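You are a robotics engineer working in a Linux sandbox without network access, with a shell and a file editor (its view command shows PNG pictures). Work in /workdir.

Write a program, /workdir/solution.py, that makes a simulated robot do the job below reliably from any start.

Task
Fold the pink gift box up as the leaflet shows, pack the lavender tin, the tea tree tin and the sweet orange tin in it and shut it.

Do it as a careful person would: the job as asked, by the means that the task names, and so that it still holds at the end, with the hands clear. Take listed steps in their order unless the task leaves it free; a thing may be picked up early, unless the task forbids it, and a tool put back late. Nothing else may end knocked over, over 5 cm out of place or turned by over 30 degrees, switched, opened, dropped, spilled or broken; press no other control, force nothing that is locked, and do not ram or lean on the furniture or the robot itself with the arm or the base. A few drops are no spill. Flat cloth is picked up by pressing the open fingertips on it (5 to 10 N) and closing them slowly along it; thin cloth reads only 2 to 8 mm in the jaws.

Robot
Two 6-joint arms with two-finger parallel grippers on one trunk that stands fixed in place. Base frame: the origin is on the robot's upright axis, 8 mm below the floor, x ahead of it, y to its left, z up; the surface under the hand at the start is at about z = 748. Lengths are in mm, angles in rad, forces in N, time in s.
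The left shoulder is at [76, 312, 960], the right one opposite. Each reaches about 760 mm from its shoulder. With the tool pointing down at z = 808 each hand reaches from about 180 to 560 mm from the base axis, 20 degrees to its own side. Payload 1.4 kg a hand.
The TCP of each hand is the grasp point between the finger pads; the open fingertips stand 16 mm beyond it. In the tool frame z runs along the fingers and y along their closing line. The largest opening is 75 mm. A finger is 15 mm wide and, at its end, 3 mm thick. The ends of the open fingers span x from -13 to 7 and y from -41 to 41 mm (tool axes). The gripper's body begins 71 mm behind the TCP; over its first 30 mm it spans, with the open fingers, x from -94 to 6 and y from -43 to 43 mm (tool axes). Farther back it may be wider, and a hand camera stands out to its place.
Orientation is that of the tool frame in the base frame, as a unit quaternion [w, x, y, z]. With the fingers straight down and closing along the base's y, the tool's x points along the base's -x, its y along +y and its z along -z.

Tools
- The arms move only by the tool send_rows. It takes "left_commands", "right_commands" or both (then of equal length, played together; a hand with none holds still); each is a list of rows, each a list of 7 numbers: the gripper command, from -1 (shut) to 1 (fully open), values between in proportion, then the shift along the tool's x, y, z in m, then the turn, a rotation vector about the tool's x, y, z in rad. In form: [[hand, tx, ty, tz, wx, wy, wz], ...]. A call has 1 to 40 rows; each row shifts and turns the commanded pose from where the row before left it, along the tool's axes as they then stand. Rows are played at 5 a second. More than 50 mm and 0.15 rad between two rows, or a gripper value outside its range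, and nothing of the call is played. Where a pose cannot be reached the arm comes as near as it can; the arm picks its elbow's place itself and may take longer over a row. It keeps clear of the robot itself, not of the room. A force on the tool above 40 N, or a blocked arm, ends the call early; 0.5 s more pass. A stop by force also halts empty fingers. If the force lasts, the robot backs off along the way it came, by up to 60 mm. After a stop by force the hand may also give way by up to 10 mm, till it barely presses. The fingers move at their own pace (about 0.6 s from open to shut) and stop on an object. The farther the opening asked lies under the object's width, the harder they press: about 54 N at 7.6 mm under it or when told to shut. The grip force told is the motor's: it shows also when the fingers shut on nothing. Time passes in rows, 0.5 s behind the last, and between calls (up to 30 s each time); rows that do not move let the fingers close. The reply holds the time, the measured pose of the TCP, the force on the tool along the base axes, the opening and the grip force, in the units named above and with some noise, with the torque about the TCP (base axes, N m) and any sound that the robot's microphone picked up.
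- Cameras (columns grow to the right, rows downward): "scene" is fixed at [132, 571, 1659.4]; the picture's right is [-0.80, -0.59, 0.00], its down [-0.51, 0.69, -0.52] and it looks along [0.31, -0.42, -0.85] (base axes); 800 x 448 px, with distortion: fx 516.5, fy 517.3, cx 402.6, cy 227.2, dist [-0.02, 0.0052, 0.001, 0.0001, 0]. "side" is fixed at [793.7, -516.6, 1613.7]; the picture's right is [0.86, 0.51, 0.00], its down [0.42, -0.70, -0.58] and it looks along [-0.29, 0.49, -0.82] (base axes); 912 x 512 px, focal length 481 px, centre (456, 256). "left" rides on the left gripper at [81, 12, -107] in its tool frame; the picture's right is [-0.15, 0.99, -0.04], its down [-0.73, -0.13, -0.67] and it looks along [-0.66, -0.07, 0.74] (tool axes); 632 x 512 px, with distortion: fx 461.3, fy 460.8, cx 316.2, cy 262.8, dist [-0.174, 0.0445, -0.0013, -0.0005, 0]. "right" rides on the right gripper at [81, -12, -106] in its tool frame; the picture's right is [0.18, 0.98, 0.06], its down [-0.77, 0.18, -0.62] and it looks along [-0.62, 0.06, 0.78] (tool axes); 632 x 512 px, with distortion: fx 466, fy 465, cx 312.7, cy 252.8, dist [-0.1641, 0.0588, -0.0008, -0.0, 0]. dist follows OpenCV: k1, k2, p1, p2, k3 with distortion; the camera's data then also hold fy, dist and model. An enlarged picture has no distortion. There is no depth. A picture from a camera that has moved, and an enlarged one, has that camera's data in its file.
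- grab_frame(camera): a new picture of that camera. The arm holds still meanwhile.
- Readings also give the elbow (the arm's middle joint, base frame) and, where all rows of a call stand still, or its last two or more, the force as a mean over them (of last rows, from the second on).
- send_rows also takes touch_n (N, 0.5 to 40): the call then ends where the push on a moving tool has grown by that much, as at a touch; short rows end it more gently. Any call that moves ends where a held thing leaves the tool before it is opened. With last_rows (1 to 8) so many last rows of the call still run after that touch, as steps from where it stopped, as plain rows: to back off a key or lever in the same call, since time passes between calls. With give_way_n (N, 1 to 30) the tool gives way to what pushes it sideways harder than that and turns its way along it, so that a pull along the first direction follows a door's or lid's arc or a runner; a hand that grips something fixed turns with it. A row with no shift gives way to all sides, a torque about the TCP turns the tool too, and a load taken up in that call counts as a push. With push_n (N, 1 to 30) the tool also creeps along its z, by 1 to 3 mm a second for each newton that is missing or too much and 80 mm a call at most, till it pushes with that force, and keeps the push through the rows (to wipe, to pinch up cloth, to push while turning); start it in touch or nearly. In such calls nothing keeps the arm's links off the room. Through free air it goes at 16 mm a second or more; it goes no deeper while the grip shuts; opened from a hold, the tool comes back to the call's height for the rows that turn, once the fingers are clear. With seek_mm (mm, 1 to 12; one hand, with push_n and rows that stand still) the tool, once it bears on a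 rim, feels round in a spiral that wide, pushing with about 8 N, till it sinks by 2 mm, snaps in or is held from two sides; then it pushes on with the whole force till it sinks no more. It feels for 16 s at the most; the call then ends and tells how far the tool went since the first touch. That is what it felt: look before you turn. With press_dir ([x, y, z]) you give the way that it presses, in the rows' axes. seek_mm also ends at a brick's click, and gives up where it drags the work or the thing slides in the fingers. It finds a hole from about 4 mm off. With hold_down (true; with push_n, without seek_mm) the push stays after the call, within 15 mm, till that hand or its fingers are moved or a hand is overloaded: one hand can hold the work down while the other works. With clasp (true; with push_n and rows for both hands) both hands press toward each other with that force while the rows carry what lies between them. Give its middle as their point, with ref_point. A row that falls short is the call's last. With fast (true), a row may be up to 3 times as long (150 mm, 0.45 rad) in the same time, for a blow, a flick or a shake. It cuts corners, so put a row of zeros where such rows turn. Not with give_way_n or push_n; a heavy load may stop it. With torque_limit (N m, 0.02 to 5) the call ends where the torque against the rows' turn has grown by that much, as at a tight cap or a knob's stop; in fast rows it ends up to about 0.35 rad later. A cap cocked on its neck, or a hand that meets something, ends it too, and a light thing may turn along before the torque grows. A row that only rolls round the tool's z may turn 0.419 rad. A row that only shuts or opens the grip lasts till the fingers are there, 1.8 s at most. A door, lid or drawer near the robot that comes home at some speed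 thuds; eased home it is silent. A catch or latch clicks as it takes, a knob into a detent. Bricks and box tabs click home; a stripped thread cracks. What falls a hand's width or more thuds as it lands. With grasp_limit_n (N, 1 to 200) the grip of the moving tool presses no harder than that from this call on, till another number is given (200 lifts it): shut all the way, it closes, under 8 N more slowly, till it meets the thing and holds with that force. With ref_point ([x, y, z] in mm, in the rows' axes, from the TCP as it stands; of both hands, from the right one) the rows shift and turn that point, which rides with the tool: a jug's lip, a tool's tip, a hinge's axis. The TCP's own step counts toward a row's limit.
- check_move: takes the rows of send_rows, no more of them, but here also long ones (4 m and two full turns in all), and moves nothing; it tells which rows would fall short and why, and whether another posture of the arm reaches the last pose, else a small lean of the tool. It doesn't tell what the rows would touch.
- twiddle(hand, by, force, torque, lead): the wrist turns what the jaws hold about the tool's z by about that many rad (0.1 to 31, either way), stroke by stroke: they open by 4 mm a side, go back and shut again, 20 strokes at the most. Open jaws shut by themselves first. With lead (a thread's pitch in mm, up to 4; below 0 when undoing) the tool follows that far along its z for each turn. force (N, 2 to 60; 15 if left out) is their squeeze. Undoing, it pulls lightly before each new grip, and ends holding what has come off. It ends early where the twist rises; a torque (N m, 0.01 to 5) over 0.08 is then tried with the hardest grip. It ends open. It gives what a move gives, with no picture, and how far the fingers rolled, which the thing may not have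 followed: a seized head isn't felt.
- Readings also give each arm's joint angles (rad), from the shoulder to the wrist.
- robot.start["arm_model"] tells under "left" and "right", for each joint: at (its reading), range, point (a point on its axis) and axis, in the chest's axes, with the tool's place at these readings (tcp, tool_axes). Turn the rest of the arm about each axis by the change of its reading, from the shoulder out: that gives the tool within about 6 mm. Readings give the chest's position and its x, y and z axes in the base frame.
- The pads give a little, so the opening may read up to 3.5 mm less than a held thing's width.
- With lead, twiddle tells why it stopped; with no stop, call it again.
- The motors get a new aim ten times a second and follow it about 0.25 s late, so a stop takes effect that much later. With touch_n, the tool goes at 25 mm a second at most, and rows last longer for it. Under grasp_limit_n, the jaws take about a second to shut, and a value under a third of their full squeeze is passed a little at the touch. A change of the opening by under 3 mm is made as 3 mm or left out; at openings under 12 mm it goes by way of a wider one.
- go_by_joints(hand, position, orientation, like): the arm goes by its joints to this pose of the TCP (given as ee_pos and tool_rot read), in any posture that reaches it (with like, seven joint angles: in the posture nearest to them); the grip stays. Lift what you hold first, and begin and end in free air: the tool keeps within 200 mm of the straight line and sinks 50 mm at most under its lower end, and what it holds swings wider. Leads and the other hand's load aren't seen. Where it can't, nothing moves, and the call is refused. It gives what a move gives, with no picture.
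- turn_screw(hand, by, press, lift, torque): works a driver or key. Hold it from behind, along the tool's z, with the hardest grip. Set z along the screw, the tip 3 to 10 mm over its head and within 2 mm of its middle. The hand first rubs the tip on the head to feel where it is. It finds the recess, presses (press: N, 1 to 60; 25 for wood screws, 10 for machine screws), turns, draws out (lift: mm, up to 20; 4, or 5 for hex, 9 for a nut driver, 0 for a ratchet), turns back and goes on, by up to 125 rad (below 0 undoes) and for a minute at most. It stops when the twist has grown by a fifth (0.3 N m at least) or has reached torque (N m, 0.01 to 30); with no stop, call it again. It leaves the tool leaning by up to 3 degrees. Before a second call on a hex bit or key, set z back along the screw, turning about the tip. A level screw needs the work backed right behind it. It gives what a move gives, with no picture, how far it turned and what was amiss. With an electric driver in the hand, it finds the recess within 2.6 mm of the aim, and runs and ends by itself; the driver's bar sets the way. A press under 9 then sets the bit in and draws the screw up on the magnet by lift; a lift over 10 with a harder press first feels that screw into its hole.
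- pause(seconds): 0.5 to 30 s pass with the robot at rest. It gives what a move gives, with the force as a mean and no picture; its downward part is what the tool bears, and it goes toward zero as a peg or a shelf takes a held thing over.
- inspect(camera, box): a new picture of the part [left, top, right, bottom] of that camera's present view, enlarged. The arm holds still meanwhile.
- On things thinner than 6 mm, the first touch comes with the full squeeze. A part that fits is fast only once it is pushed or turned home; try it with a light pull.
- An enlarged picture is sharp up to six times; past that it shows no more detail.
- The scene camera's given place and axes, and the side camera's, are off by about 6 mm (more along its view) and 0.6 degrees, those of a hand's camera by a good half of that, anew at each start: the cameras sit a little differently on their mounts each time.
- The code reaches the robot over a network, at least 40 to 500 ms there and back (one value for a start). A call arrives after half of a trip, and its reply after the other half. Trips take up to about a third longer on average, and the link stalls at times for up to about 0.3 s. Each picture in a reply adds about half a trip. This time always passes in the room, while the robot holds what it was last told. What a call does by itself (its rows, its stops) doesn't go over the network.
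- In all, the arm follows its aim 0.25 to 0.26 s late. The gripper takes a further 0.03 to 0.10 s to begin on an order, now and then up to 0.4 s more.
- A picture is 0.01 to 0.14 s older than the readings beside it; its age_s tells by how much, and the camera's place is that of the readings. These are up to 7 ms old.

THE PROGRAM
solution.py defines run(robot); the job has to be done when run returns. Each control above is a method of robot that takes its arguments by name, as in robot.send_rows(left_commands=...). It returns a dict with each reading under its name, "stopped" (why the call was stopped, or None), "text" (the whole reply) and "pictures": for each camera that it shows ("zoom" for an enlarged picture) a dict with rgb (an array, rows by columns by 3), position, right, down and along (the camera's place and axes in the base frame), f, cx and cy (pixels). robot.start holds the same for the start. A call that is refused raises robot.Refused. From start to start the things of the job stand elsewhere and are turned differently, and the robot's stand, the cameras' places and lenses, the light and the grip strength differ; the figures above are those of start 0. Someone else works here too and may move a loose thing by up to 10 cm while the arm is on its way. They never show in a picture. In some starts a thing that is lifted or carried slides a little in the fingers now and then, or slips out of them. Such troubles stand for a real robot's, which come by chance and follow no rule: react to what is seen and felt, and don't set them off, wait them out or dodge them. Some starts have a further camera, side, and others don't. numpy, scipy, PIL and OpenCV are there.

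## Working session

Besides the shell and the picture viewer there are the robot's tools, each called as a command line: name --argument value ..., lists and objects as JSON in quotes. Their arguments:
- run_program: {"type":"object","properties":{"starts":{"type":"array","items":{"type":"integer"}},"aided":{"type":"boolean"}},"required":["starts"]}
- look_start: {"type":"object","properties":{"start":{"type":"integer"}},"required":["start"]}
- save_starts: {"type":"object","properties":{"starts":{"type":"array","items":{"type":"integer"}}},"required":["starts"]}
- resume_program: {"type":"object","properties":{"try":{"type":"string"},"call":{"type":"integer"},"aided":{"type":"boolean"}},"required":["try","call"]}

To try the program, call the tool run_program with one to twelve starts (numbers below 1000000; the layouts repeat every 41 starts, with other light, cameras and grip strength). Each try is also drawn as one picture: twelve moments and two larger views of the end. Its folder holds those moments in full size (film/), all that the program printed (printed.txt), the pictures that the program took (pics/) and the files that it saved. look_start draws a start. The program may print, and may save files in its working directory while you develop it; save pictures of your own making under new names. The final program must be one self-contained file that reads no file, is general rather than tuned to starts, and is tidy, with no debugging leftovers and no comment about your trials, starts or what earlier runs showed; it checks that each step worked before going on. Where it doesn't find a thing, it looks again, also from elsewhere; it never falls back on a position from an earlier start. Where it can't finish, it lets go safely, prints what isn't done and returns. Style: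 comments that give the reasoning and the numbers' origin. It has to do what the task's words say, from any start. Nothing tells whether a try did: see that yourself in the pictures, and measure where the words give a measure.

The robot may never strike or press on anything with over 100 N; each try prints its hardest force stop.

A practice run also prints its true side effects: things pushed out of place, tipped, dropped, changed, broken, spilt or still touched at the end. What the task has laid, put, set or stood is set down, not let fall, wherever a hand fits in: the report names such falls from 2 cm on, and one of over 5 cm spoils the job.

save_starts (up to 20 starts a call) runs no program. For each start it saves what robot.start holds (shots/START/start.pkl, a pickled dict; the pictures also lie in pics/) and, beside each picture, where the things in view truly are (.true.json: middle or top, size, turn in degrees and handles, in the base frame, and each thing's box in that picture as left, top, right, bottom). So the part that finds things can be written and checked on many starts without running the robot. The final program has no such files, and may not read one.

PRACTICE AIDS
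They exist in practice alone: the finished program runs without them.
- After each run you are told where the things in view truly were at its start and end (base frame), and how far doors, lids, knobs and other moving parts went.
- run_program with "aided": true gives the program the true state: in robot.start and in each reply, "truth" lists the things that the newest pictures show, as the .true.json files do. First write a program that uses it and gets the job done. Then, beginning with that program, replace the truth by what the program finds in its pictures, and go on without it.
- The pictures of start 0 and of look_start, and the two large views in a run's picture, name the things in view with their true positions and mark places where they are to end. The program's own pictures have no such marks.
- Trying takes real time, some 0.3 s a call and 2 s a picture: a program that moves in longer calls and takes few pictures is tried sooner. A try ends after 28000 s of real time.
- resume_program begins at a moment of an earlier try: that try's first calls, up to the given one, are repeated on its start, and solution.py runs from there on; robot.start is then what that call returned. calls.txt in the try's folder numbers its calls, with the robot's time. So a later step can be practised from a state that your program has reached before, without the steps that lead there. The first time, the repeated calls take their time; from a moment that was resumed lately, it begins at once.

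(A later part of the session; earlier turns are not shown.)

```bash
cd /workdir && cat src/60_fold.py src/65_push.py src/70_front.py
```

```text
# ---------------------------------------------------------------------------
# Folding a panel up from the table with one hand
#
# The card springs back to 0.58 of a fold's angle beyond the first 15 degrees. A panel that is
# to stand upright by itself therefore has to be folded right over and pressed flat.
# ---------------------------------------------------------------------------

PRESS = 24.0            # N; with a friction of 0.5, finger and table then each bear 12 N sideways
LEVEL = rad(-2)         # the lean at which one open finger is on the card, the other on the table
LEAN = rad(40)          # leaning farther, the inner fingertip digs into the card


def sprung(angle):
    return 0.64 * (angle - rad(12))


class Straddle:
    """Hand poses with one finger on either side of a crease that lies on the table.

    Places are complex numbers: outward from the crease, and up. A positive lean tips the hand
    inward, `pitch` tips it along the crease, and `roll` is the side that its camera is on.
    """

    def __init__(self, arm, name, along, roll, pitch=0.0):
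        self.arm, self.name, self.panel = arm, name, PANELS[name]
        self.origin = self.panel.pivot + along * np.abs(self.panel.axis)
        self.upright = rot(self.panel.outward * pitch) @ frame(-Z, roll * self.panel.axis)
        self.outer = self.upright[:, 1] @ self.panel.outward    # the outer finger's side in the tool
        outline = self.panel.outline.astype(np.float32)
        self.depth = max(depth for depth in np.arange(38, 51, 0.25) if cv2.pointPolygonTest(
            outline, tuple((self.origin + depth * self.panel.outward)[:2]), False) >= 0)

    def edge(self, angles=None):
        R, t = panel_poses({**self.arm.belief.angles(), **(angles or {})})[self.name]
        edge = R @ (self.origin + self.depth * self.panel.outward) + t - self.origin
        return edge @ self.panel.outward + 1j * edge[2]

    def force(self, inward, down):
        return -inward * self.arm.belief.box_pose()[1] @ self.panel.outward - down * Z

    def pose(self, place, lean, aside=0.0):
        """The middle between the fingertips lies `aside` from the place, towards the outer one."""
        origin, turn = self.arm.belief.box_pose()
        axes = turn @ rot(self.panel.axis * lean) @ self.upright
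        point = self.origin + place.real * self.panel.outward + place.imag * Z
        corner = 7 * np.clip(5 * self.upright[2, 0], -1, 1)     # a pitched finger touches with this
        return origin + turn @ point + axes @ [-corner, self.outer * aside, 0], axes

    def heeled(self, lean, opening):
        """The pose with the inner fingertip on its spot."""
        return self.pose(SKIN * 1j - self.heel, lean, opening / 2)

    def stroke(self, leans):
        """Poses that turn about the inner fingertip while the outer pad carries the edge."""
        edge = self.edge()
        heel = self.heel = min(FULL_OPENING - 5 - edge.real, self.depth - 2.5)
        poses = [self.heeled(LEVEL, FULL_OPENING)]
        for lean in leans:
            crease = heel * np.exp(-1j * (lean - LEVEL))
            span = crease.real + np.sqrt(max(self.depth ** 2 - (edge.imag - crease.imag) ** 2, 0))
            poses.append(self.heeled(lean, span))
        return poses

    def room(self):
        """Room for prying, to the robot's own limits and to the card that already stands."""
        tips, axes = map(np.array, zip(*self.stroke([LEAN / 2, LEAN]) + [self.heeled(LEAN, 15)]))
        belief = self.arm.belief
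        card = belief.card([name for name in NAMES if name not in carried(self.name)])
        card = card[card[:, 2] > belief.table() + 12]
        room = leeway(self.arm, tips, axes, -PRESS * Z, [FULL_OPENING] * 3 + [15])[0].min()
        if len(card):
            room = min([room] + [2 * hand_gap(card, *self.heeled(lean, opening), opening) for lean, opening
                                 in ((LEVEL, FULL_OPENING), (LEAN, FULL_OPENING), (LEAN, 20))])
        return room


def pry(rig, hand, angle):
    """Raise a panel's edge: no finger fits under flat card, so friction has to lift it.

    The inner finger presses the neighbouring panel down, the outer one squeezes the cut edge,
    and the hand tips inward.
    """
    arm = hand.arm
    tip, axes = hand.stroke([])[0]
    sink(rig, arm, tip + 12 * Z, axes)
    land(rig, arm, tip, axes)
    miss = arm.pose()[0] - tip
    poses = [(tip + miss, axes) for tip, axes in hand.stroke(np.linspace(LEVEL, LEAN, 9))[1:]]
    arm.bearing = -28 * hand.outer          # leaves an eighth of the push on the outer finger
    rig.move(arm, [arm.goal] * 3, np.outer([0.5, 0.75, 1], -PRESS * Z))
    arm.grip = min(hand.heel * np.sin(angle) / np.sin(angle - LEAN + LEVEL), 38)
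    rig.move(arm, arm.line(poses[:1] * 4), hand.force(6.5, PRESS), grasp_limit_n=13)
    arm.bearing = -42 * hand.outer          # beyond the inner finger, to lift with the outer one
    rig.move(arm, arm.line(poses[1:], 10), hand.force(6.5, PRESS - 2))
    rig.take(rig.robot.pause(seconds=5))    # a crease takes its set within seconds
    S(rig, "dwell")  # DEV
    # Open and come upright about the inner fingertip, which would drag the card if it moved.
    openings = np.r_[np.linspace(arm.opening, FULL_OPENING, 5)[1:], [FULL_OPENING] * 5]
    leans = np.r_[[LEAN] * 3, np.linspace(LEAN, rad(8), 6)]
    miss = arm.pose()[0] - hand.heeled(LEAN, arm.opening)[0]
    tips, axes = zip(*map(hand.heeled, leans, openings))
    arm.bearing = -33 * hand.outer
    rig.move(arm, arm.joints(tips + miss, axes)[0], np.outer([15] + [10] * 6 + [5, 0], -Z), openings)
    arm.bearing = 0.0


# Where along each crease its panel has a straight edge to squeeze.
PRY_SPOTS = {"side": (0, -20, 20), "inner": (20, -20), "wing": (180, 172, 190), "flap": (0, -30, 30)}


def raise_panel(rig, name, angle):
    """One stroke towards folding a panel over to that angle; from flat it gets to about 60 degrees."""
    belief = rig.belief
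    hands = [Straddle(*choice) for choice in itertools.product(
        rig.arms.values(), [name], PRY_SPOTS[name.strip("+-")], (1, -1), rad([0, -10, 10]))]
    scores = [worth(hand.room()) - 30 * abs(hand.upright[2, 0])
              - 0.08 * np.linalg.norm(np.abs(hand.origin) - np.abs(hands[0].origin)) for hand in hands]
    yield max(scores)
    hand = hands[np.argmax(scores)]
    park(rig, rig.other(hand.arm))
    come_over(rig, hand.arm, *hand.stroke([])[0], FULL_OPENING)
    glance(rig, hand.arm)
    belief.doubt(carried(name), 20)
    belief.doubt(["front", "top"] if name == "inner" else [], 3)
    pry(rig, hand, angle)
    belief.expect(name, min(sprung(angle), 2.5 * belief.angles()[name] + rad(25)), 25)
    belief.nudged(5.0)
    rise(rig, hand.arm)


def grid(xs, ys):
    """Spots on the inner face of the flat blank."""
    return np.array([[x, y, SKIN] for x in xs for y in ys], float)


# ---------------------------------------------------------------------------
# Folds that take both hands: one holds the box down, the other pushes
# ---------------------------------------------------------------------------

HOLD = 20.0             # N


class Way:
    """A hand's path: fingertips, tool axes and forces, with a price for what speaks against it."""

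    def __init__(self, arm, poses, forces, price=0.0, opening=0.0):
        self.arm, self.price, self.opening = arm, price, opening
        self.tips, self.axes = map(np.array, zip(*poses))
        self.forces = np.broadcast_to(forces, self.tips.shape)

    def __getitem__(self, part):
        return Way(self.arm, zip(self.tips[part], self.axes[part]), self.forces[part], self.price,
                   self.opening[part] if np.ndim(self.opening) else self.opening)

    def room(self):
        return leeway(self.arm, self.tips, self.axes, self.forces, np.max(self.opening))


def plan_pair(rig, ways, spots, prices, card):
    """Choose one of the ways and a hold for the other hand: score, the way's number, spot, axes."""
    rooms = [way.room() for way in ways]
    scores = np.array([worth(room.min()) - way.price for way, (room, _) in zip(ways, rooms)])
    best = -np.inf, None, None, None
    for arm in {way.arm for way in ways}:
        places = rig.belief.on_panel("floor", spots)
        across = 0.03 * places[:, 1] * np.sign(arm.chain.base[1])       # arms had better not cross
        holds = Holds(rig.other(arm), places, prices + across - across.min(), card)
        for number in [n for n in np.argsort(-scores) if ways[n].arm is arm][:10]:
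            way, centres = ways[number], rooms[number][1]
            if scores[number] + worth(np.inf) < best[0]:
                break
            ends = np.c_[way.tips[[0, -1], :2], [rig.belief.table() + HOVER] * 2]
            score, spot, axes = holds.best(np.r_[centres[np.linspace(0, len(centres) - 1, 6).astype(int)],
                                                 leeway(arm, ends, way.axes[[0, -1]])[1]])
            if scores[number] + score > best[0]:
                best = scores[number] + score, number, spots[spot], axes
    return best[0] - 12, *best[1:]      # so that it compares with one hand's score


def shove(rig, arm, goals, forces, grips=None, counter=0.5, **options):
    """Move a pushing hand, while the holding one counters that share of its level force."""
    holder = rig.other(arm)
    forces = np.broadcast_to(forces, (len(goals), 3))
    back = holder.force * Z - forces * [counter, counter, 0]
    rig.play({arm: arm.steps(goals, forces, grips), holder: holder.steps([holder.goal] * len(goals), back)},
             **options)


def follow(rig, way, **options):
    shove(rig, way.arm, way.arm.joints(way.tips, way.axes)[0], way.forces,
          way.opening if np.ndim(way.opening) else None, **options)


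def ear_way(belief, name, arm, roll, pitch, angles):
    """The way of a hand that pinches an ear from above and turns it about its crease.

    The folded side is softer than the ear's fresh crease, so a mere push would only tip it.
    It is held a little outward, which lifts the ear's lower edge clear of the floor.
    """
    panel, side = PANELS[name], PANELS[PANELS[name].parent]
    spot = side.pivot + 31 * side.outward + panel.pivot + 46 * panel.outward
    axes = about(2, pitch) @ frame(-side.outward, roll * panel.outward)
    poses = [belief.panel_pose(name, {panel.parent: rad(87), name: angle}) for angle in angles]
    return Way(arm, [(R @ spot + t, R @ axes) for R, t in poses], np.zeros(3), 10 * abs(pitch))


def fold_ear(rig, name):
    belief = rig.belief
    now = belief.angles()[name]
    angles = np.linspace(now, rad(158), 19)
    choices, ways = [], []
    for choice in itertools.product(rig.arms.values(), (1, -1), rad([-24, -12, 0, 12, 24])):
        free = ear_way(belief, name, *choice, angles).room()[0] > 5
        first = np.argmax(free)         # wide jaws catch an ear that is up to 25 degrees behind
        last = first + np.argmin(np.r_[free[first:], False]) - 1
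        if angles[first] < now + rad(25) and last > first + 4:
            choices.append((*choice, angles[first:last + 1]))
            ways.append(ear_way(belief, name, *choices[-1]))
            ways[-1].price += 30 * min(angles[-1] - angles[last], 0.3) + 10 * (angles[first] - angles[last])
    card = np.concatenate([belief.card()] + [belief.card([name], {name: angle}) for angle in angles[::6]])
    spots = grid((-70, -35, 0, 35, 70), (-145, -85, 0, 85, 150))
    score, number, spot, axes = plan_pair(rig, ways, spots, 0.02 * np.abs(spots[:, 0]), card)
    yield score
    arm, roll, pitch, angles = choices[number]
    park(rig, arm)
    hold(rig, rig.other(arm), spot, axes, 12)
    come_over(rig, arm, ways[number].tips[0], ways[number].axes[0], 32 + 80 * (angles[0] - now))
    glance(rig, arm)
    back = np.linspace(angles[-1], max(sprung(angles[-1]), angles[0]), 7)
    way = ear_way(belief, name, arm, roll, pitch, np.r_[angles, [angles[-1]] * 12, back])
    sink(rig, arm, way.tips[0], way.axes[0])
    belief.doubt([name], 30)
    belief.doubt([PANELS[name].parent], 3)
    shut(rig, arm, 15)
    follow(rig, way)
    rig.move(arm, [arm.goal], None, 22.0)
    belief.expect(name, back[-1], 35)
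    park(rig, arm)
    let_go(rig, rig.other(arm))


def roll_way(arm, along, roll, pitch):
    """The way of a hand that pushes the front up, over the ears and down inside."""
    hand, lean, angles = Straddle(arm, "front", along, roll, pitch), rad(-25), arm.belief.angles()
    wall, top, inner = TOP_Y - WALL_Y, INNER_Y - TOP_Y, Straddle(arm, "inner", along, roll).depth
    edge = np.exp(1j * np.cumsum([angles[name] for name in ("front", "top", "inner")])) @ [wall, top, inner]
    upright, lever, steps = rad(88), inner - 14, []

    def add(place, lean, opening, push):
        """The inner finger's tip is at the place."""
        steps.append((hand.pose(place, lean, opening / 2), hand.force(-push.real, -push.imag), opening))

    def under(edge):
        """Where the fingertip is when the edge lies on the finger's back."""
        reach = min(15, edge.imag - 4)
        return edge + (3.1 + 0.175 * reach - 1j * reach) * np.exp(1j * lean)

    def on_inner(angle, front=upright):
        """A place on the inner wall's outer face, when that points this way."""
        return (wall * np.exp(1j * front) + top * np.exp(1j * min(angle - 0.35, np.pi))
                + (lever - 1j * SKIN) * np.exp(1j * angle))

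    def push(angle, force):
        """A wall pushed past upright levers the ears inward, under the inner wall.

        So the finger pulls towards the crease as far as its friction allows.
        """
        return force * (1j - min(1 / np.tan(angle - upright), 0.4)) * np.exp(1j * angle)

    bent = angles["top"] + angles["inner"]
    if angles["front"] + bent < rad(120):
        # The lowest crease has the longest lever, so the whole front rises until it meets the sides.
        for aside, force in ((10, 0), (3, 0), (0, -3), (0, -6)):
            add(under(edge) + aside, lean, 0, force + 0j)
        for angle in np.linspace(np.angle(edge), rad(100), 17)[1:]:
            out = np.exp(1j * angle)
            add(under(np.interp(angle, [min(np.angle(edge), 0.9), 1], [abs(edge), min(abs(edge), inner + 49)]) * out),
                lean, np.interp(angle, [1, 1.7], [0, 60]), (2.5j - np.clip(3 / np.tan(angle + 0.2), 1, 6)) * out)
    else:
        # It has been rolled over before and sprung back: the outer finger brings the wall upright.
        for aside, front in [(10 + 6j, angles["front"])] + [(0, a) for a in np.linspace(angles["front"], upright, 10)]:
            place = on_inner(front + bent, front)
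            ridge = (wall - 3j) * np.exp(1j * front) - place
            back = np.clip(np.angle(ridge) - 0.35, rad(-45), 0)
            add(place + aside, back, (ridge / np.exp(1j * back)).real, 0j if aside else -4 - 1j)
    # Then the outer finger comes down behind the wall, and the two close on it.
    for angle in [angle for angle in rad(np.r_[130:205:7.5, 205:270:10]) if angle > min(upright + bent, 4)]:
        place = on_inner(angle)
        behind = np.interp(angle, rad([170, 210, 240]), [14, 4, SKIN]) + 30j - place
        back = np.clip(np.angle(behind), lean, 0)
        add(place, back, max(behind.real / np.cos(back), 60 * (angle < 3)),
            push(angle, 7.5) if angle < np.pi else -8j * np.cos(angle - 3.5))
    poses, forces, openings = zip(*steps)
    return Way(arm, poses, forces, 15 * abs(pitch) + 0.03 * abs(along), np.array(openings))


def roll_front(rig):
    belief = rig.belief
    choices = list(itertools.product(rig.arms.values(), (-55, -20, 20, 55), (1, -1), rad([-30, -15, 0, 15, 30])))
    ways = [roll_way(*choice) for choice in choices]
    card = np.r_[belief.card(), belief.card(["inner"], dict(front=np.pi / 2, top=np.pi / 2, inner=0))]
    spots = grid((-55, -28, 0, 28, 55), (8, 22))
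    score, number, spot, axes = plan_pair(rig, ways, spots, 0.02 * np.abs(spots[:, 0]), card)
    yield score
    arm = ways[number].arm
    park(rig, arm)
    hold(rig, rig.other(arm), spot, axes, HOLD)
    come_over(rig, arm, ways[number].tips[0], ways[number].axes[0], ways[number].opening[0])
    glance(rig, arm)
    way = roll_way(*choices[number])
    sink(rig, arm, way.tips[0], way.axes[0])
    belief.doubt(["front", "inner"], 30)
    belief.doubt(["front ear+", "front ear-"], 8)
    follow(rig, way, grasp_limit_n=200)
    # Pinched flat, the wall has its tabs over their slots; the pads' friction drags them in.
    rig.heard = ""
    rig.move(arm, [arm.goal] * 3, -4 * Z, 0.0, grasp_limit_n=20)
    tip, axes = arm.pose()
    for force, depth in ((12, 0), (18, 1), (22, 3), (25, 6), (27, 9), (27, 12)):
        if "click" not in rig.heard:
            rig.move(arm, arm.line([(tip - depth * Z, axes)] * 2), -force * Z)
    arm.goal = arm.q + arm.slack()
    rig.move(arm, [arm.goal] * 5, np.outer([0.6, 0.25, 0, 0, 0], arm.force), [0, 0, 0, 20, 40])
    clicked = "click" in rig.heard
    for name, home, loose in zip(carried("front"), FRONT_HOME, rad([55, 52, 61])):
        belief.expect(name, home if clicked else loose, 2 if clicked or name == "top" else 25)
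    for name in ("front ear+", "front ear-", "side+", "side-") if clicked else ():
        belief.expect(name, np.pi / 2, 1)
    park(rig, arm)
    let_go(rig, rig.other(arm))


FRONT_HOME = rad([90, 80, 100])


def front_home(belief):
    front, top, inner = (belief.angles()[name] for name in carried("front"))
    return front > rad(80) and top + inner > rad(160)


def inner_height(belief):
    return belief.on_panel("inner", -163 * Y)[2] - belief.table()
```

```bash
cd /workdir && cat src/75_carry.py src/78_tins.py
```

```text
def carry_way(hand, goal):
    """The way of a hand that holds a standing wall by its top and slides the box to (x, y, yaw)."""
    belief = hand.arm.belief
    angle, origin = belief.angles()[hand.name], belief.box_pose()[0]
    middle = (INNER_Y - TOP_Y) / 2 if hand.name == "front" else 0.0
    tip, axes = hand.pose(30 * np.exp(1j * angle) - middle, angle - np.pi / 2)
    shift, turn = np.r_[goal[:2] - origin[:2], 0], wrap(goal[2] - belief.x[belief.at["box"][3]])
    shares = np.linspace(0, 1, 5 + int((np.linalg.norm(shift) + 200 * abs(turn)) / 8))
    poses = [(origin + share * shift + about(2, share * turn) @ (tip - origin), about(2, share * turn) @ axes)
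             for share in shares ** 2 * (3 - 2 * shares)]
    return Way(hand.arm, poses, np.zeros(3), 12 * (1 + axes[2, 2]), 30.0)


def handles(belief):
    """The walls that stand well enough to move the box by."""
    return (["front"] * int(front_home(belief))
            + [name for name in ("side+", "side-") if belief.angles()[name] > rad(55)])


def carry(rig, goal):
    belief = rig.belief
    hands = [Straddle(*choice) for choice in itertools.product(
        rig.arms.values(), handles(belief), (-20, 20), (1, -1), rad([-30, -15, 0, 15, 30]))]

    def score(hand):
        way, held = carry_way(hand, goal), carried("front") if hand.name == "front" else [hand.name]
        card = belief.card([name for name in NAMES if name not in held])
        return (worth(min(way.room()[0].min(), 2 * hand_gap(card, way.tips[0], way.axes[0], way.opening)))
                - way.price + 2 * len(held))

    scores = [score(hand) for hand in hands]
    yield max(scores)
    hand = hands[np.argmax(scores)]
    arm, way = hand.arm, carry_way(hand, goal)
    park(rig, rig.other(arm))
    come_over(rig, arm, way.tips[0], way.axes[0], way.opening)
    glance(rig, arm)
    way = carry_way(hand, goal)
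    sink(rig, arm, way.tips[0], way.axes[0])
    shut(rig, arm, 18)
    belief.doubt([hand.name], 2)
    rig.move(arm, arm.joints(way.tips + 2 * Z, way.axes)[0])
    belief.put(goal)
    belief.nudged(6.0)
    rig.move(arm, [arm.goal], None, way.opening)
    rise(rig, arm)


def drag(rig, goal):
    """Slide the flat blank, without turning it, by a fingertip on its centre of mass."""
    belief = rig.belief
    shift = np.r_[(goal - belief.place())[:2], 0]
    spots = belief.on_panel("floor", [0, 45, SKIN]) + np.linspace(0, 1, 20)[:, None] * shift
    ways = [Way(arm, [(spot + standing(axes), axes) for spot in spots], 2 * unit(shift) - 6 * Z, 12 * (1 + axes[2, 2]))
            for arm in rig.arms.values() for axes in ORIENTATIONS[::5]]
    scores = [worth(way.room()[0].min()) - way.price for way in ways]
    yield max(scores)
    way = ways[np.argmax(scores)]
    park(rig, rig.other(way.arm))
    hold(rig, way.arm, [0, 45, SKIN], way.axes[0], 6)
    rig.move(way.arm, way.arm.joints(way.tips, way.axes)[0], way.forces)
    belief.put(goal)
    belief.nudged(20.0)
    let_go(rig, way.arm)


# ---------------------------------------------------------------------------
# Where to work on the box. Each step is a generator: it plans, yields a score for the room
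# that its plan has, and acts only when it is run on.
# ---------------------------------------------------------------------------

HOME = np.array([385, -135, rad(178)])      # here both arms reach most of the blank
GOOD = 14.0                                 # a score beyond this is not worth moving the box for


def apart(places, place):
    """A distance between places (x, y, yaw) of the box."""
    step = places - place
    return np.linalg.norm([step[..., 0], 0.5 * step[..., 1], 200 * wrap(step[..., 2])], axis=0)


def open_places(belief):
    """Places that the box can be slid to in a straight line, where it lies well on the table."""
    here, clutter, (origin, turn) = belief.place(), belief.clutter, belief.box_pose()
    yaws = here[2] + (wrap(HOME[2] + rad(np.arange(-32, 33, 4)) - here[2]) if handles(belief) else np.zeros(1))
    places = np.array(list(itertools.product(range(335, 490, 10), range(-345, 130, 15), yaws)))

    def moved(points, places):
        return points @ about(2, -places[:, 2]) + np.c_[places[:, :2], np.full(len(places), origin[2])][:, None]

    def support(places):
        feet = grid((-90, 90), (-WALL_Y, WALL_Y if "back" in belief.folded() else 170))
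        return (moved(feet, places) @ clutter.inward).min(1) - clutter.edge

    def gap(places):
        return clutter.gap(moved((belief.card()[::3] - origin) @ turn, places)).min(1)

    places = places[support(places) > min(5, support(here[None])[0])]
    for share, least in ((1, 12), (0.7, 3), (0.4, 3)):
        places = places[gap(here + share * (places - here)) >= min(least, gap(here[None])[0] + 12 * share - 7)]
    return places


def best_place(rig, step):
    """Climb from the open place nearest home to one where the step has room; None: stay."""
    belief = rig.belief
    here, places, tried = belief.place(), open_places(belief), []

    def merit(place):
        belief.put(place)
        score = next(step())
        belief.put(here)
        return min(score, GOOD) - apart(place, HOME) / 20

    staying = merit(here) + (2.5 if handles(belief) else GOOD + apart(here, HOME) / 20)
    for _ in range(25):
        best, centre = max(tried, key=lambda entry: entry[0], default=(staying, HOME))
        places = places[GOOD - apart(places, HOME) / 20 > max(best, staying) + 0.5]
        if not len(places):
            break
        place = places[np.argmin(apart(places, centre) + 0.2 * apart(places, HOME))]
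        tried.append((merit(place), place))
        places = places[apart(places, place) > np.clip(0.3 * (GOOD - tried[-1][0]), 14, 30)]
    best, centre = max(tried, key=lambda entry: entry[0], default=(staying, None))
    return centre if best > staying else None


def perform(plan):
    if next(plan) < -60:
        raise Failed("the hands have no room for that")
    next(plan, None)


def make_room(rig, step):
    """Move the box to where the step goes best, in stages if no one hand reaches all the way."""
    belief, goal = rig.belief, best_place(rig, step)
    move = carry if handles(belief) else drag
    for _ in range(3):
        here = belief.place()
        if goal is None or apart(here, goal) < 12:
            return
        stages = [here + share * (goal - here) * [1, 1, move is carry] for share in (1, 0.7, 0.4)]
        perform(move(rig, max(stages, key=lambda stage: min(next(move(rig, stage)), 3))))
        observe(rig)


# ---------------------------------------------------------------------------
# Packing the tins
# ---------------------------------------------------------------------------

# Ways to hold a tin level: the hand tilted forward by so much, and turned from its arm's direction.
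TILTS, TURNS = rad([0, -12, 12, 22, 30, 37]), rad(np.arange(-105, 106, 15))
TIN_OPENING = 64.0


def tin_grasps(arm, top, depth=13.0):
    """Fingertips and axes, by tilt and turn, with the fingers reaching that far down the tin."""
    x, y, _ = top - arm.chain.base
    axes = about(2, np.arctan2(y, x) + TURNS) @ about(1, np.pi - TILTS[:, None])
    return top + 5 * axes[..., 2] * [1, 1, 0] + (standing(axes)[..., 2:] - depth) * Z, axes


def grasp_scores(arm, name, top):
    """How much room each way of holding the tin has, with its lid's middle there."""
    belief = arm.belief
    rim = TIN_RADIUS * about(2, np.arange(24) * np.pi / 12) @ X
    things = np.concatenate([belief.card()] + [other + rim for key, other in belief.tins.items() if key != name])
    things = things[things[:, 2] > belief.table() + 8]
    tips, axes = tin_grasps(arm, top)
    gaps = [hand_gap(things, tips + up * Z, axes, TIN_OPENING) for up in (0, 50)]
    room = np.minimum(leeway(arm, tips, axes, opening=TIN_OPENING, tray=False)[0], 1.5 * np.minimum(*gaps))
    room = np.minimum(room, leeway(arm, tips + 65 * Z, axes, opening=TIN_OPENING)[0])
    camera = belief.clutter.gap(tips + axes @ (arm.mount[0] - TIP)) - 25
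    return worth(np.minimum(room, camera)) - 12 * np.abs(TILTS)[:, None] - 5 * over_rim(belief, tips, axes)


def over_rim(belief, tips, axes):
    """Whether a fingertip would be near the tray's rim, or beyond it."""
    gaps = [belief.clutter.gap(tips + side * axes[..., 1] - 30 * Z) for side in (-34, 0, 34)]
    return (gaps[1] < 0) & (np.max(gaps, axis=0) > -18)


def in_box(belief, top):
    origin, turn = belief.box_pose()
    return (top - origin) @ turn


def packed(belief, name):
    """In the box, and out of the way of the lid's wings and flap."""
    x, y, _ = in_box(belief, belief.tins[name])
    return abs(x) < 63 and -18 < y < 28


def plan_transfer(rig, name):
    """Score, arm, goal, and the grasps at both ends; where no one grasp does it, by way of the table."""
    belief, arms = rig.belief, list(rig.arms.values())
    others = [top for key, top in belief.tins.items() if key != name]

    def free(top, distance):
        return all(np.linalg.norm((top - other)[:2]) > distance for other in others)

    def scores(top):
        return np.array([grasp_scores(arm, name, top) for arm in arms])

    def link(first, second, goal=None):
        both = np.minimum(first.max(2), second.max(2))
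        arm, tilt = np.unravel_index(both.argmax(), both.shape)
        return both.max(), arms[arm], goal, (tilt, first[arm, tilt].argmax()), (tilt, second[arm, tilt].argmax())

    seats = belief.on_panel("floor", [[x, y, SKIN + TIN_HEIGHT] for y in (3, 20, -12) for x in (-56, 56, 0)])
    seat = next((top for top in seats if free(top, 52)), seats[2])
    start, end = scores(belief.tins[name]), scores(seat)
    plans = [link(start, end, seat)]
    if plans[0][0] < 0:
        card = belief.card()[:, :2]
        for top in grid(range(280, 480, 35), range(-150, 330, 40)) + (belief.table() + TIN_HEIGHT - SKIN) * Z:
            if (free(top, 75) and belief.clutter.gap(top) > 45 and np.linalg.norm(card - top[:2], axis=1).min() > 65
                    and top @ belief.clutter.inward > belief.clutter.edge + 55):
                halt = scores(top)
                score, *plan = link(start, halt, top)
                plans.append((min(score, link(halt, end)[0]) - 5, *plan))
    return max(plans, key=lambda plan: plan[0])


def tin_way(arm, first, last):
    """A low way from one pose to the other, so that a tin that slips out does not fall far."""
    (start, axes), (end, last_axes), belief = first, last, arm.belief
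    azimuth, *_, roll = np.diff(arm.joints([start, end], [axes, last_axes])[0], axis=0)[0]
    turn = azimuth - roll + wrap(rotvec(last_axes @ axes.T)[2] - azimuth + roll)
    shares = np.linspace(0, 1, 20)
    tips, turned = start + shares[:, None] * (end - start), about(2, shares * turn) @ axes
    card = belief.card()
    distance = np.linalg.norm(tips[:, None, :2] - card[:, :2], axis=2)
    tips[:, 2] = np.maximum((card[:, 2] + np.interp(distance, [45, 120], [26, -50])).max(1), belief.table() + 48)
    return list(zip(tips, turned))


def pack_tin(rig, name):
    belief = rig.belief
    score, arm, goal, pick, put = plan_transfer(rig, name)
    yield score
    park(rig, rig.other(arm))
    top = belief.tins[name]
    tip, axes = (part[pick] for part in tin_grasps(arm, top))
    depth = 9.5 if over_rim(belief, tip, axes) else 13.0
    come_over(rig, arm, tip, axes, TIN_OPENING)
    sink(rig, arm, tip + 35 * Z, axes)
    seen = find_tins(rig.view(arm.hand))
    belief.tins.update(seen)
    if name not in seen or np.linalg.norm((seen[name] - top)[:2]) > 15:
        raise Failed(f"the {name} is not where it was")
    tip = tin_grasps(arm, seen[name], depth)[0][pick]
    rig.travel(arm, arm.line([(tip + 22 * Z, axes), (tip, axes)], 7))
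    shut(rig, arm, 30)
    if not 44 < arm.opening < 54:
        raise Failed(f"the {name} is not between the fingers")
    end, last_axes = (part[put] for part in tin_grasps(arm, goal, depth))
    try:
        rig.move(arm, arm.line([(tip + 6 * Z, axes)] + tin_way(arm, (tip, axes), (end, last_axes)), 20), slips=0)
        rig.move(arm, arm.line([(end + 8 * Z, last_axes)], 12), slips=0)
        end = end + (arm.pose(arm.goal)[0] - arm.pose()[0]) * [0.7, 0.7, 0]
        rig.move(arm, arm.line([(end, last_axes)] * 2, 3), -3 * Z)
    finally:
        belief.tins[name] = np.r_[arm.pose()[0][:2], goal[2]]
    rig.move(arm, [arm.goal] * 2, np.zeros(3), [0, arm.opening + 10])
    rig.travel(arm, arm.line([(end + 25 * Z, last_axes)]))
    rise(rig, arm)


def locate_tin(rig, name):
    """Look for a tin where it was last, then all over the table."""
    belief, postures = rig.belief, []

    def nearby():
        for distance in (280, 380) if name in belief.tins else ():
            arm = min(rig.arms.values(), key=lambda arm: np.linalg.norm(arm.chain.base - belief.tins[name]))
            park(rig, rig.other(arm))
            yield look_at(rig, arm, belief.tins[name], distance, postures)
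            postures.append(arm.goal)

    for view in itertools.chain(nearby(), sweep(rig)):
        seen = find_tins(view)
        belief.tins.update(seen)
        if name in seen:
            return
    raise Failed(f"the {name} is nowhere to be seen")
```

```bash
cd /workdir && cat src/80_lid.py src/90_main.py
```

```text
LID_MOMENT = 210.0      # N mm


def lift_way(arm, along, roll, pitch, backs):
    """The way of a hand that pinches the flap and so raises the lid and the back wall."""
    panel = PANELS["flap"]
    spot = panel.pivot + 24 * panel.outward + along * X
    axes = about(2, pitch) @ frame(-panel.outward, roll * X)
    poses = [arm.belief.panel_pose("flap", dict(back=back, lid=min(0.6 * back, rad(10)))) for back in backs]
    return Way(arm, [(R @ spot + t, R @ axes) for R, t in poses], np.outer(np.minimum(6 * backs, 1.5), Z),
               10 * abs(pitch), 30.0)


def lift_back(rig):
    belief = rig.belief
    backs = np.linspace(belief.angles()["back"], rad(40), 16)
    choices = list(itertools.product(rig.arms.values(), (-30, 0, 30), (1, -1), rad([-30, -15, 0, 15, 30])))
    ways = [lift_way(*choice, backs[::3]) for choice in choices]
    spots = grid((-55, -28, 0, 28, 55), (-15, 0, 15))
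    score, number, spot, axes = plan_pair(rig, ways, spots, 0.02 * np.abs(spots[:, 0]) - 0.1 * spots[:, 1],
                                          belief.card())
    yield score
    arm = ways[number].arm
    park(rig, arm)
    hold(rig, rig.other(arm), spot, axes, 16)
    come_over(rig, arm, ways[number].tips[0], ways[number].axes[0], 30.0)
    glance(rig, arm)
    way = lift_way(*choices[number], np.r_[backs, [backs[-1]] * 12, np.linspace(backs[-1], sprung(backs[-1]), 8)])
    sink(rig, arm, way.tips[0], way.axes[0])
    belief.doubt(["back", "lid", "flap"], [8, 3, 6])
    shut(rig, arm, 20)
    follow(rig, way)
    rig.move(arm, [arm.goal], np.zeros(3), 30.0)
    belief.expect("back", sprung(backs[-1]), 8)
    park(rig, arm)
    let_go(rig, rig.other(arm))


def lid_way(arm, along, roll, pitch, lean, stages, opening=0.0):
    """The way of a hand that pushes the back wall upright and the lid over and down.

    Each stage gives the back wall's angle, the lid's, and the share of the push that is due.
    """
    hand, wall, lid, steps = Straddle(arm, "back", along, roll, pitch), LID_Y - WALL_Y, FLAP_Y - LID_Y, []
    for back, bend, share in stages:
        # The lid's front edge lies on the finger's back at first, later its face on the fingertip.
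        out, lever = np.exp(1j * (back + bend)), np.interp(back + bend, [1.3, 1.9], [lid - 18, 58])
        edge = wall * np.exp(1j * back) + (lid - 1j * SKIN) * out
        slope = max(back + bend, np.pi / 2 + lean + 0.17)
        corner = 3.1 * np.clip(5 * np.sin(slope - lean), -1, 1)
        tip = edge - (lid - lever) * np.exp(1j * slope) + corner * np.exp(1j * lean) - 12 * min(share, 0)
        push = (max(share, 0) * np.interp(bend, [0.2, 0.4], [PANELS["back"].moment / (lever + wall), LID_MOMENT / lever])
                * (1j - np.interp(back + bend, [0.3, 1.2], [1.0, 0.35])) * out)
        steps.append((hand.pose(tip, lean, opening / 2), hand.force(-push.real, -push.imag)))
    return Way(arm, *zip(*steps), 15 * abs(pitch) + 0.03 * abs(along), opening)


def tuck_way(arm, along, axes, stages):
    """The way of a fingertip that pushes the flap in; stages give the lid's angle, the flap's and the push."""
    belief, steps = arm.belief, []
    for lid, flap, force in stages:
        R, t = belief.panel_pose("flap", dict(back=rad(89), lid=lid, flap=flap))
        corner = axes @ (np.clip(3 * R[:, 2] @ axes, -1, 1) * [7, 3.1, 0])
        tip = R @ [along, FLAP_Y + 29, -SKIN] + t - corner
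        tip[2] = max(tip[2], belief.table() + TOP_Y - WALL_Y + 6 + standing(axes)[2])
        # Square to the flap, the push would drive the lid down; friction lets it point higher.
        steps.append(((tip, axes), force * (R[:, 2] - np.interp(flap, rad([85, 106]), [0.45, 0.15]) * R[:, 1])))
    return Way(arm, *zip(*steps))


class LidHand:
    """An open hand with its inner finger on the half shut lid and its outer one behind the back wall."""

    def __init__(self, arm):
        self.arm, self.turn = arm, arm.belief.box_pose()[1]
        self.hinge = arm.belief.on_panel("back", PANELS["lid"].pivot, dict(back=np.pi / 2))
        self.outer = np.sign(arm.pose()[1][:, 1] @ self.turn[:, 1])

    def lever(self):
        """From the lid's crease to the inner fingertip, in the box's axes."""
        tip, axes = self.arm.pose()
        tip = tip - axes @ [7 * np.clip(5 * axes[2, 0], -1, 1), self.outer * self.arm.opening / 2, 0]
        return (tip - self.hinge) @ self.turn

    def angle(self):
        _, back, up = self.lever()
        return np.arctan2(-back, up) + SKIN / np.hypot(back, up)

    def span(self):
        """The opening at which the outer finger touches the wall."""
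        return (SKIN - self.lever()[1]) / abs(self.arm.pose()[1][:, 1] @ self.turn[:, 1])

    def way(self, angles, moments, backing=0.0):
        """The hand turns with the lid."""
        (tip, _), (goal, axes), lever = self.arm.pose(), self.arm.pose(self.arm.goal), self.lever()
        turns = [rot(self.turn[:, 0] * turn) for turn in np.asarray(angles) - self.angle()]
        down = [Z / ((turn @ self.turn @ lever) @ self.turn[:, 1]) for turn in turns]
        return Way(self.arm, [(goal + (turn - np.eye(3)) @ (tip - self.hinge), turn @ axes) for turn in turns],
                   np.reshape(moments, (-1, 1)) * down - np.reshape(backing, (-1, 1)) * self.turn[:, 1])


def follow_both(rig, *ways):
    rig.play({way.arm: way.arm.steps(way.arm.joints(way.tips, way.axes)[0], way.forces) for way in ways})


def up_and_over(belief, last):
    """Stages that take the lid from where it rests to this angle on the upright back wall."""
    back, lid = belief.angles()["back"], belief.angles()["lid"]
    bent = max(lid, rad(10))
    return ([(back, lid, share) for share in (-1, -0.3, 0)]
            + [(angle, bent, min(0.5 + angle - back, 1)) for angle in np.arange(back, np.pi / 2, 0.07)]
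            + [(np.pi / 2, angle, 1) for angle in np.r_[bent:last:0.07, max(bent, last)]])


def raise_back(rig):
    belief = rig.belief
    stages = up_and_over(belief, 0)
    stages += stages[-1:] * 12 + [(rad(a), rad(6), (a - 46) / 80) for a in range(88, 30, -4)]
    choices = list(itertools.product(rig.arms.values(), (-30, 0, 30), (1, -1), rad([-30, -15, 0, 15, 30]),
                                     rad([-35, -20])))
    ways = [lid_way(*choice, stages[::4]) for choice in choices]
    card = np.r_[belief.card(), belief.card(carried("lid"), dict(back=np.pi / 2, lid=rad(15)))]
    spots = grid((-55, -28, 0, 28, 55), (-20, -5))
    score, number, spot, axes = plan_pair(rig, ways, spots, 0.05 * np.abs(spots[:, 0]), card)
    yield score
    arm = ways[number].arm
    park(rig, arm)
    hold(rig, rig.other(arm), spot, axes, 16)
    come_over(rig, arm, ways[number].tips[0], ways[number].axes[0])
    glance(rig, arm)
    way = lid_way(*choices[number], stages)
    sink(rig, arm, way.tips[0], way.axes[0])
    belief.doubt(["back", "lid"], [15, 6])
    follow(rig, way)
    belief.expect("back", rad(45), 15)
    park(rig, arm)
    let_go(rig, rig.other(arm))


def close_lid(rig):
    belief = rig.belief
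    flap, over = belief.angles()["flap"], up_and_over(belief, rad(50))
    choices = list(itertools.product(rig.arms.values(), (-30, 0, 30), (1, -1), rad([-30, -15, 0, 15, 30]),
                                     [rad(-40)]))
    ways = [lid_way(*choice, over[::3], FULL_OPENING) for choice in choices]
    card = np.concatenate([belief.card(carried("lid"), dict(back=np.pi / 2, lid=rad(a))) for a in (0, 20, 35, 50)])
    spots = grid((-50, -25, 0, 25, 50), [3.6 - WALL_Y]) + (TOP_Y - WALL_Y + 1) * Z
    score, number, spot, axes = plan_pair(rig, ways, spots, 0.1 * np.abs(spots[:, 0]), card)
    yield score
    arm, choice = ways[number].arm, choices[number]
    holder = rig.other(arm)
    park(rig, arm)
    hold(rig, holder, spot, axes, 11)
    come_over(rig, arm, ways[number].tips[0], ways[number].axes[0], FULL_OPENING)
    glance(rig, arm)
    way = lid_way(*choice, over, FULL_OPENING)
    sink(rig, arm, way.tips[0], way.axes[0])
    belief.doubt(["back", "lid", "flap"], [15, 25, 20])
    follow(rig, way, counter=1.0)
    rig.move(holder, [holder.goal] * 3, np.outer([0.6, 0.25, 0], holder.force))
    tip, outward = holder.pose(holder.goal)[0], -belief.box_pose()[1] @ Y
    rig.travel(holder, holder.line([(tip + 6 * Z + 5 * outward, axes), (tip + 12 * Z + 35 * outward, axes)]))
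    hand = LidHand(arm)
    for share in (0.6, 0.9):
        follow_both(rig, hand.way(hand.angle() + np.linspace(0, share * (rad(59) - hand.angle()), 3), 0.7 * LID_MOMENT))
        P(np.degrees(hand.angle()), hand.lever(), hand.span())  # DEV
    rig.move(arm, [arm.goal], None, hand.span())
    lid = hand.angle()
    rig.travel(holder, holder.line([(tuck_way(holder, spot[0], axes, [(lid, flap - 0.25, 0)]).tips[0], axes)]))
    stages = ([(lid, angle, np.interp(angle, [flap - 0.05, flap + 0.05, rad(104)], [0, 3, 6.5]))
               for angle in np.linspace(flap - 0.1, rad(108), 10)]
              + [(angle, rad(108), 6.5) for angle in np.linspace(lid, rad(73), 7)]
              + [(rad(74), rad(100), 3), (rad(75), rad(92), 0), (rad(76), rad(60), 0)])
    lids, _, pushes = np.transpose(stages)
    follow_both(rig, tuck_way(holder, spot[0], axes, stages),
                hand.way(lids, np.interp(lids, rad([68, 73]), [0.8, 2]) * LID_MOMENT, pushes))
    for name in ("back", "lid", "flap", "back ear+", "back ear-"):
        belief.expect(name, np.pi / 2, 2 if "ear" in name else 20)
    # Nothing but the flap's friction stops the lid, so the push grows until it lies level.
    for share in np.arange(1.6, 4, 0.3):
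        if hand.angle() < rad(87):
            follow_both(rig, hand.way(np.linspace(hand.angle(), rad(89), 4), share * LID_MOMENT))
    rig.take(rig.robot.pause(seconds=5))
    park(rig, holder)
    let_go(rig, arm)


def lid_shut(belief):
    return belief.angles()["back"] + belief.angles()["lid"] > rad(170)


# ---------------------------------------------------------------------------
# The job
# ---------------------------------------------------------------------------

def withdraw(rig):
    """Let go of everything and take both hands up, the one that holds the box down last."""
    for arm in sorted(rig.arms.values(), key=lambda arm: arm.opening < 1):
        try:
            tip, axes = arm.pose()
            arm.goal, arm.bearing = arm.q + arm.slack(), 0.0
            rig.move(arm, [arm.goal] * 3, np.outer([0.6, 0.25, 0], arm.force))
            if arm.squeeze > 20 and abs(arm.opening - 2 * TIN_RADIUS) < 5:
                rig.move(arm, arm.line([(np.r_[tip[:2], rig.belief.table() + 5], axes)], 6))
                arm.goal = arm.q + arm.slack()
            if arm.opening > 1:
                rig.move(arm, [arm.goal] * 2, None, [arm.grip, min(arm.opening + 20, FULL_OPENING)])
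            rise(rig, arm)
        except Failed:
            rig.anchor(arm)
            rig.move(arm, arm.swing(arm.goal - [0, 0.3, 0.15, 0, 0, 0]), np.zeros(3), FULL_OPENING)
    rig.belief.nudged(15.0)


def attempt(rig, step, *details):
    """Try a step once, and see what has come of it."""
    try:
        make_room(rig, lambda: step(rig, *details))
        perform(step(rig, *details))
    except Failed as trouble:
        print("trouble:", trouble)
        P("TROUBLE", trouble, traceback.format_exc().count("\n"), [f.name for f in traceback.extract_tb(trouble.__traceback__)])  # DEV
        withdraw(rig)
    for arm in rig.arms.values():
        if arm.adrift:
            rig.anchor(arm)
    rig.belief.nudged(3.0)
    rig.belief.doubt(rig.belief.folded(), 1.5)
    observe(rig)


def achieve(rig, done, step, *details, tries=4):
    for _ in range(tries):
        if done():
            return
        attempt(rig, step, *details)
    if not done():
        raise Failed(f"{tries} tries did not do it")


def stands(rig, name, degrees):
    return lambda: rig.belief.angles()[name] > rad(degrees)


def fold_up(rig, name, fold, least):
    """Fold a panel over to `fold` degrees, or farther if it then springs back to under `least`."""
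    for tried in range(6):
        before = rig.belief.angles()[name]
        if before > rad(least - 3 * max(tried - 3, 0)):
            return
        attempt(rig, raise_panel, name, rad(min(fold, 175)))
        if before > rad(20):
            fold += np.clip((least + 4 - np.degrees(rig.belief.angles()[name])) / 0.64, 0, 10)
    if not stands(rig, name, least - 10)():
        raise Failed(f"the {name} does not stay up")


def fold_sides(rig):
    for name in sorted(("side+", "side-"), key=lambda name: -next(raise_panel(rig, name, 0))):
        fold_up(rig, name, 163, 86)


def fold_ears(rig):
    for name in ("front ear+", "front ear-", "back ear+", "back ear-"):
        achieve(rig, stands(rig, name, 76), fold_ear, name)


def fold_front(rig):
    achieve(rig, lambda: inner_height(rig.belief) > 11, raise_panel, "inner", rad(50))
    achieve(rig, lambda: front_home(rig.belief), roll_front)


def fold_lid(rig):
    fold_up(rig, "wing+", 156, 84)
    fold_up(rig, "wing-", 156, 84)
    fold_up(rig, "flap", 121, 58)


def fold_back(rig):
    achieve(rig, stands(rig, "back", 9), lift_back)
    achieve(rig, stands(rig, "back", 33), raise_back)


def pack_tins(rig):
    def done(name):
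        locate_tin(rig, name)
        return packed(rig.belief, name)

    for name in TIN_RINGS:
        achieve(rig, lambda: done(name), pack_tin, name, tries=8)


def shut_box(rig):
    achieve(rig, lambda: lid_shut(rig.belief), close_lid)


STAGES = [("finding the things", survey), ("folding the sides up", fold_sides), ("folding the ears in", fold_ears),
          ("rolling the front wall in", fold_front), ("folding the lid's wings and flap", fold_lid),
          ("raising the back wall", fold_back), ("packing the tins", pack_tins), ("shutting the lid", shut_box)]


def run(robot):
    rig = Rig(robot)
    for number, (_, stage) in enumerate(STAGES):
        try:
            stage(rig)
        except (Failed, robot.Refused) as trouble:
            print(f"Not done: {', '.join(name for name, _ in STAGES[number:])} ({trouble}).")
            withdraw(rig)
            break
    for arm in rig.arms.values():
        park(rig, arm)
```

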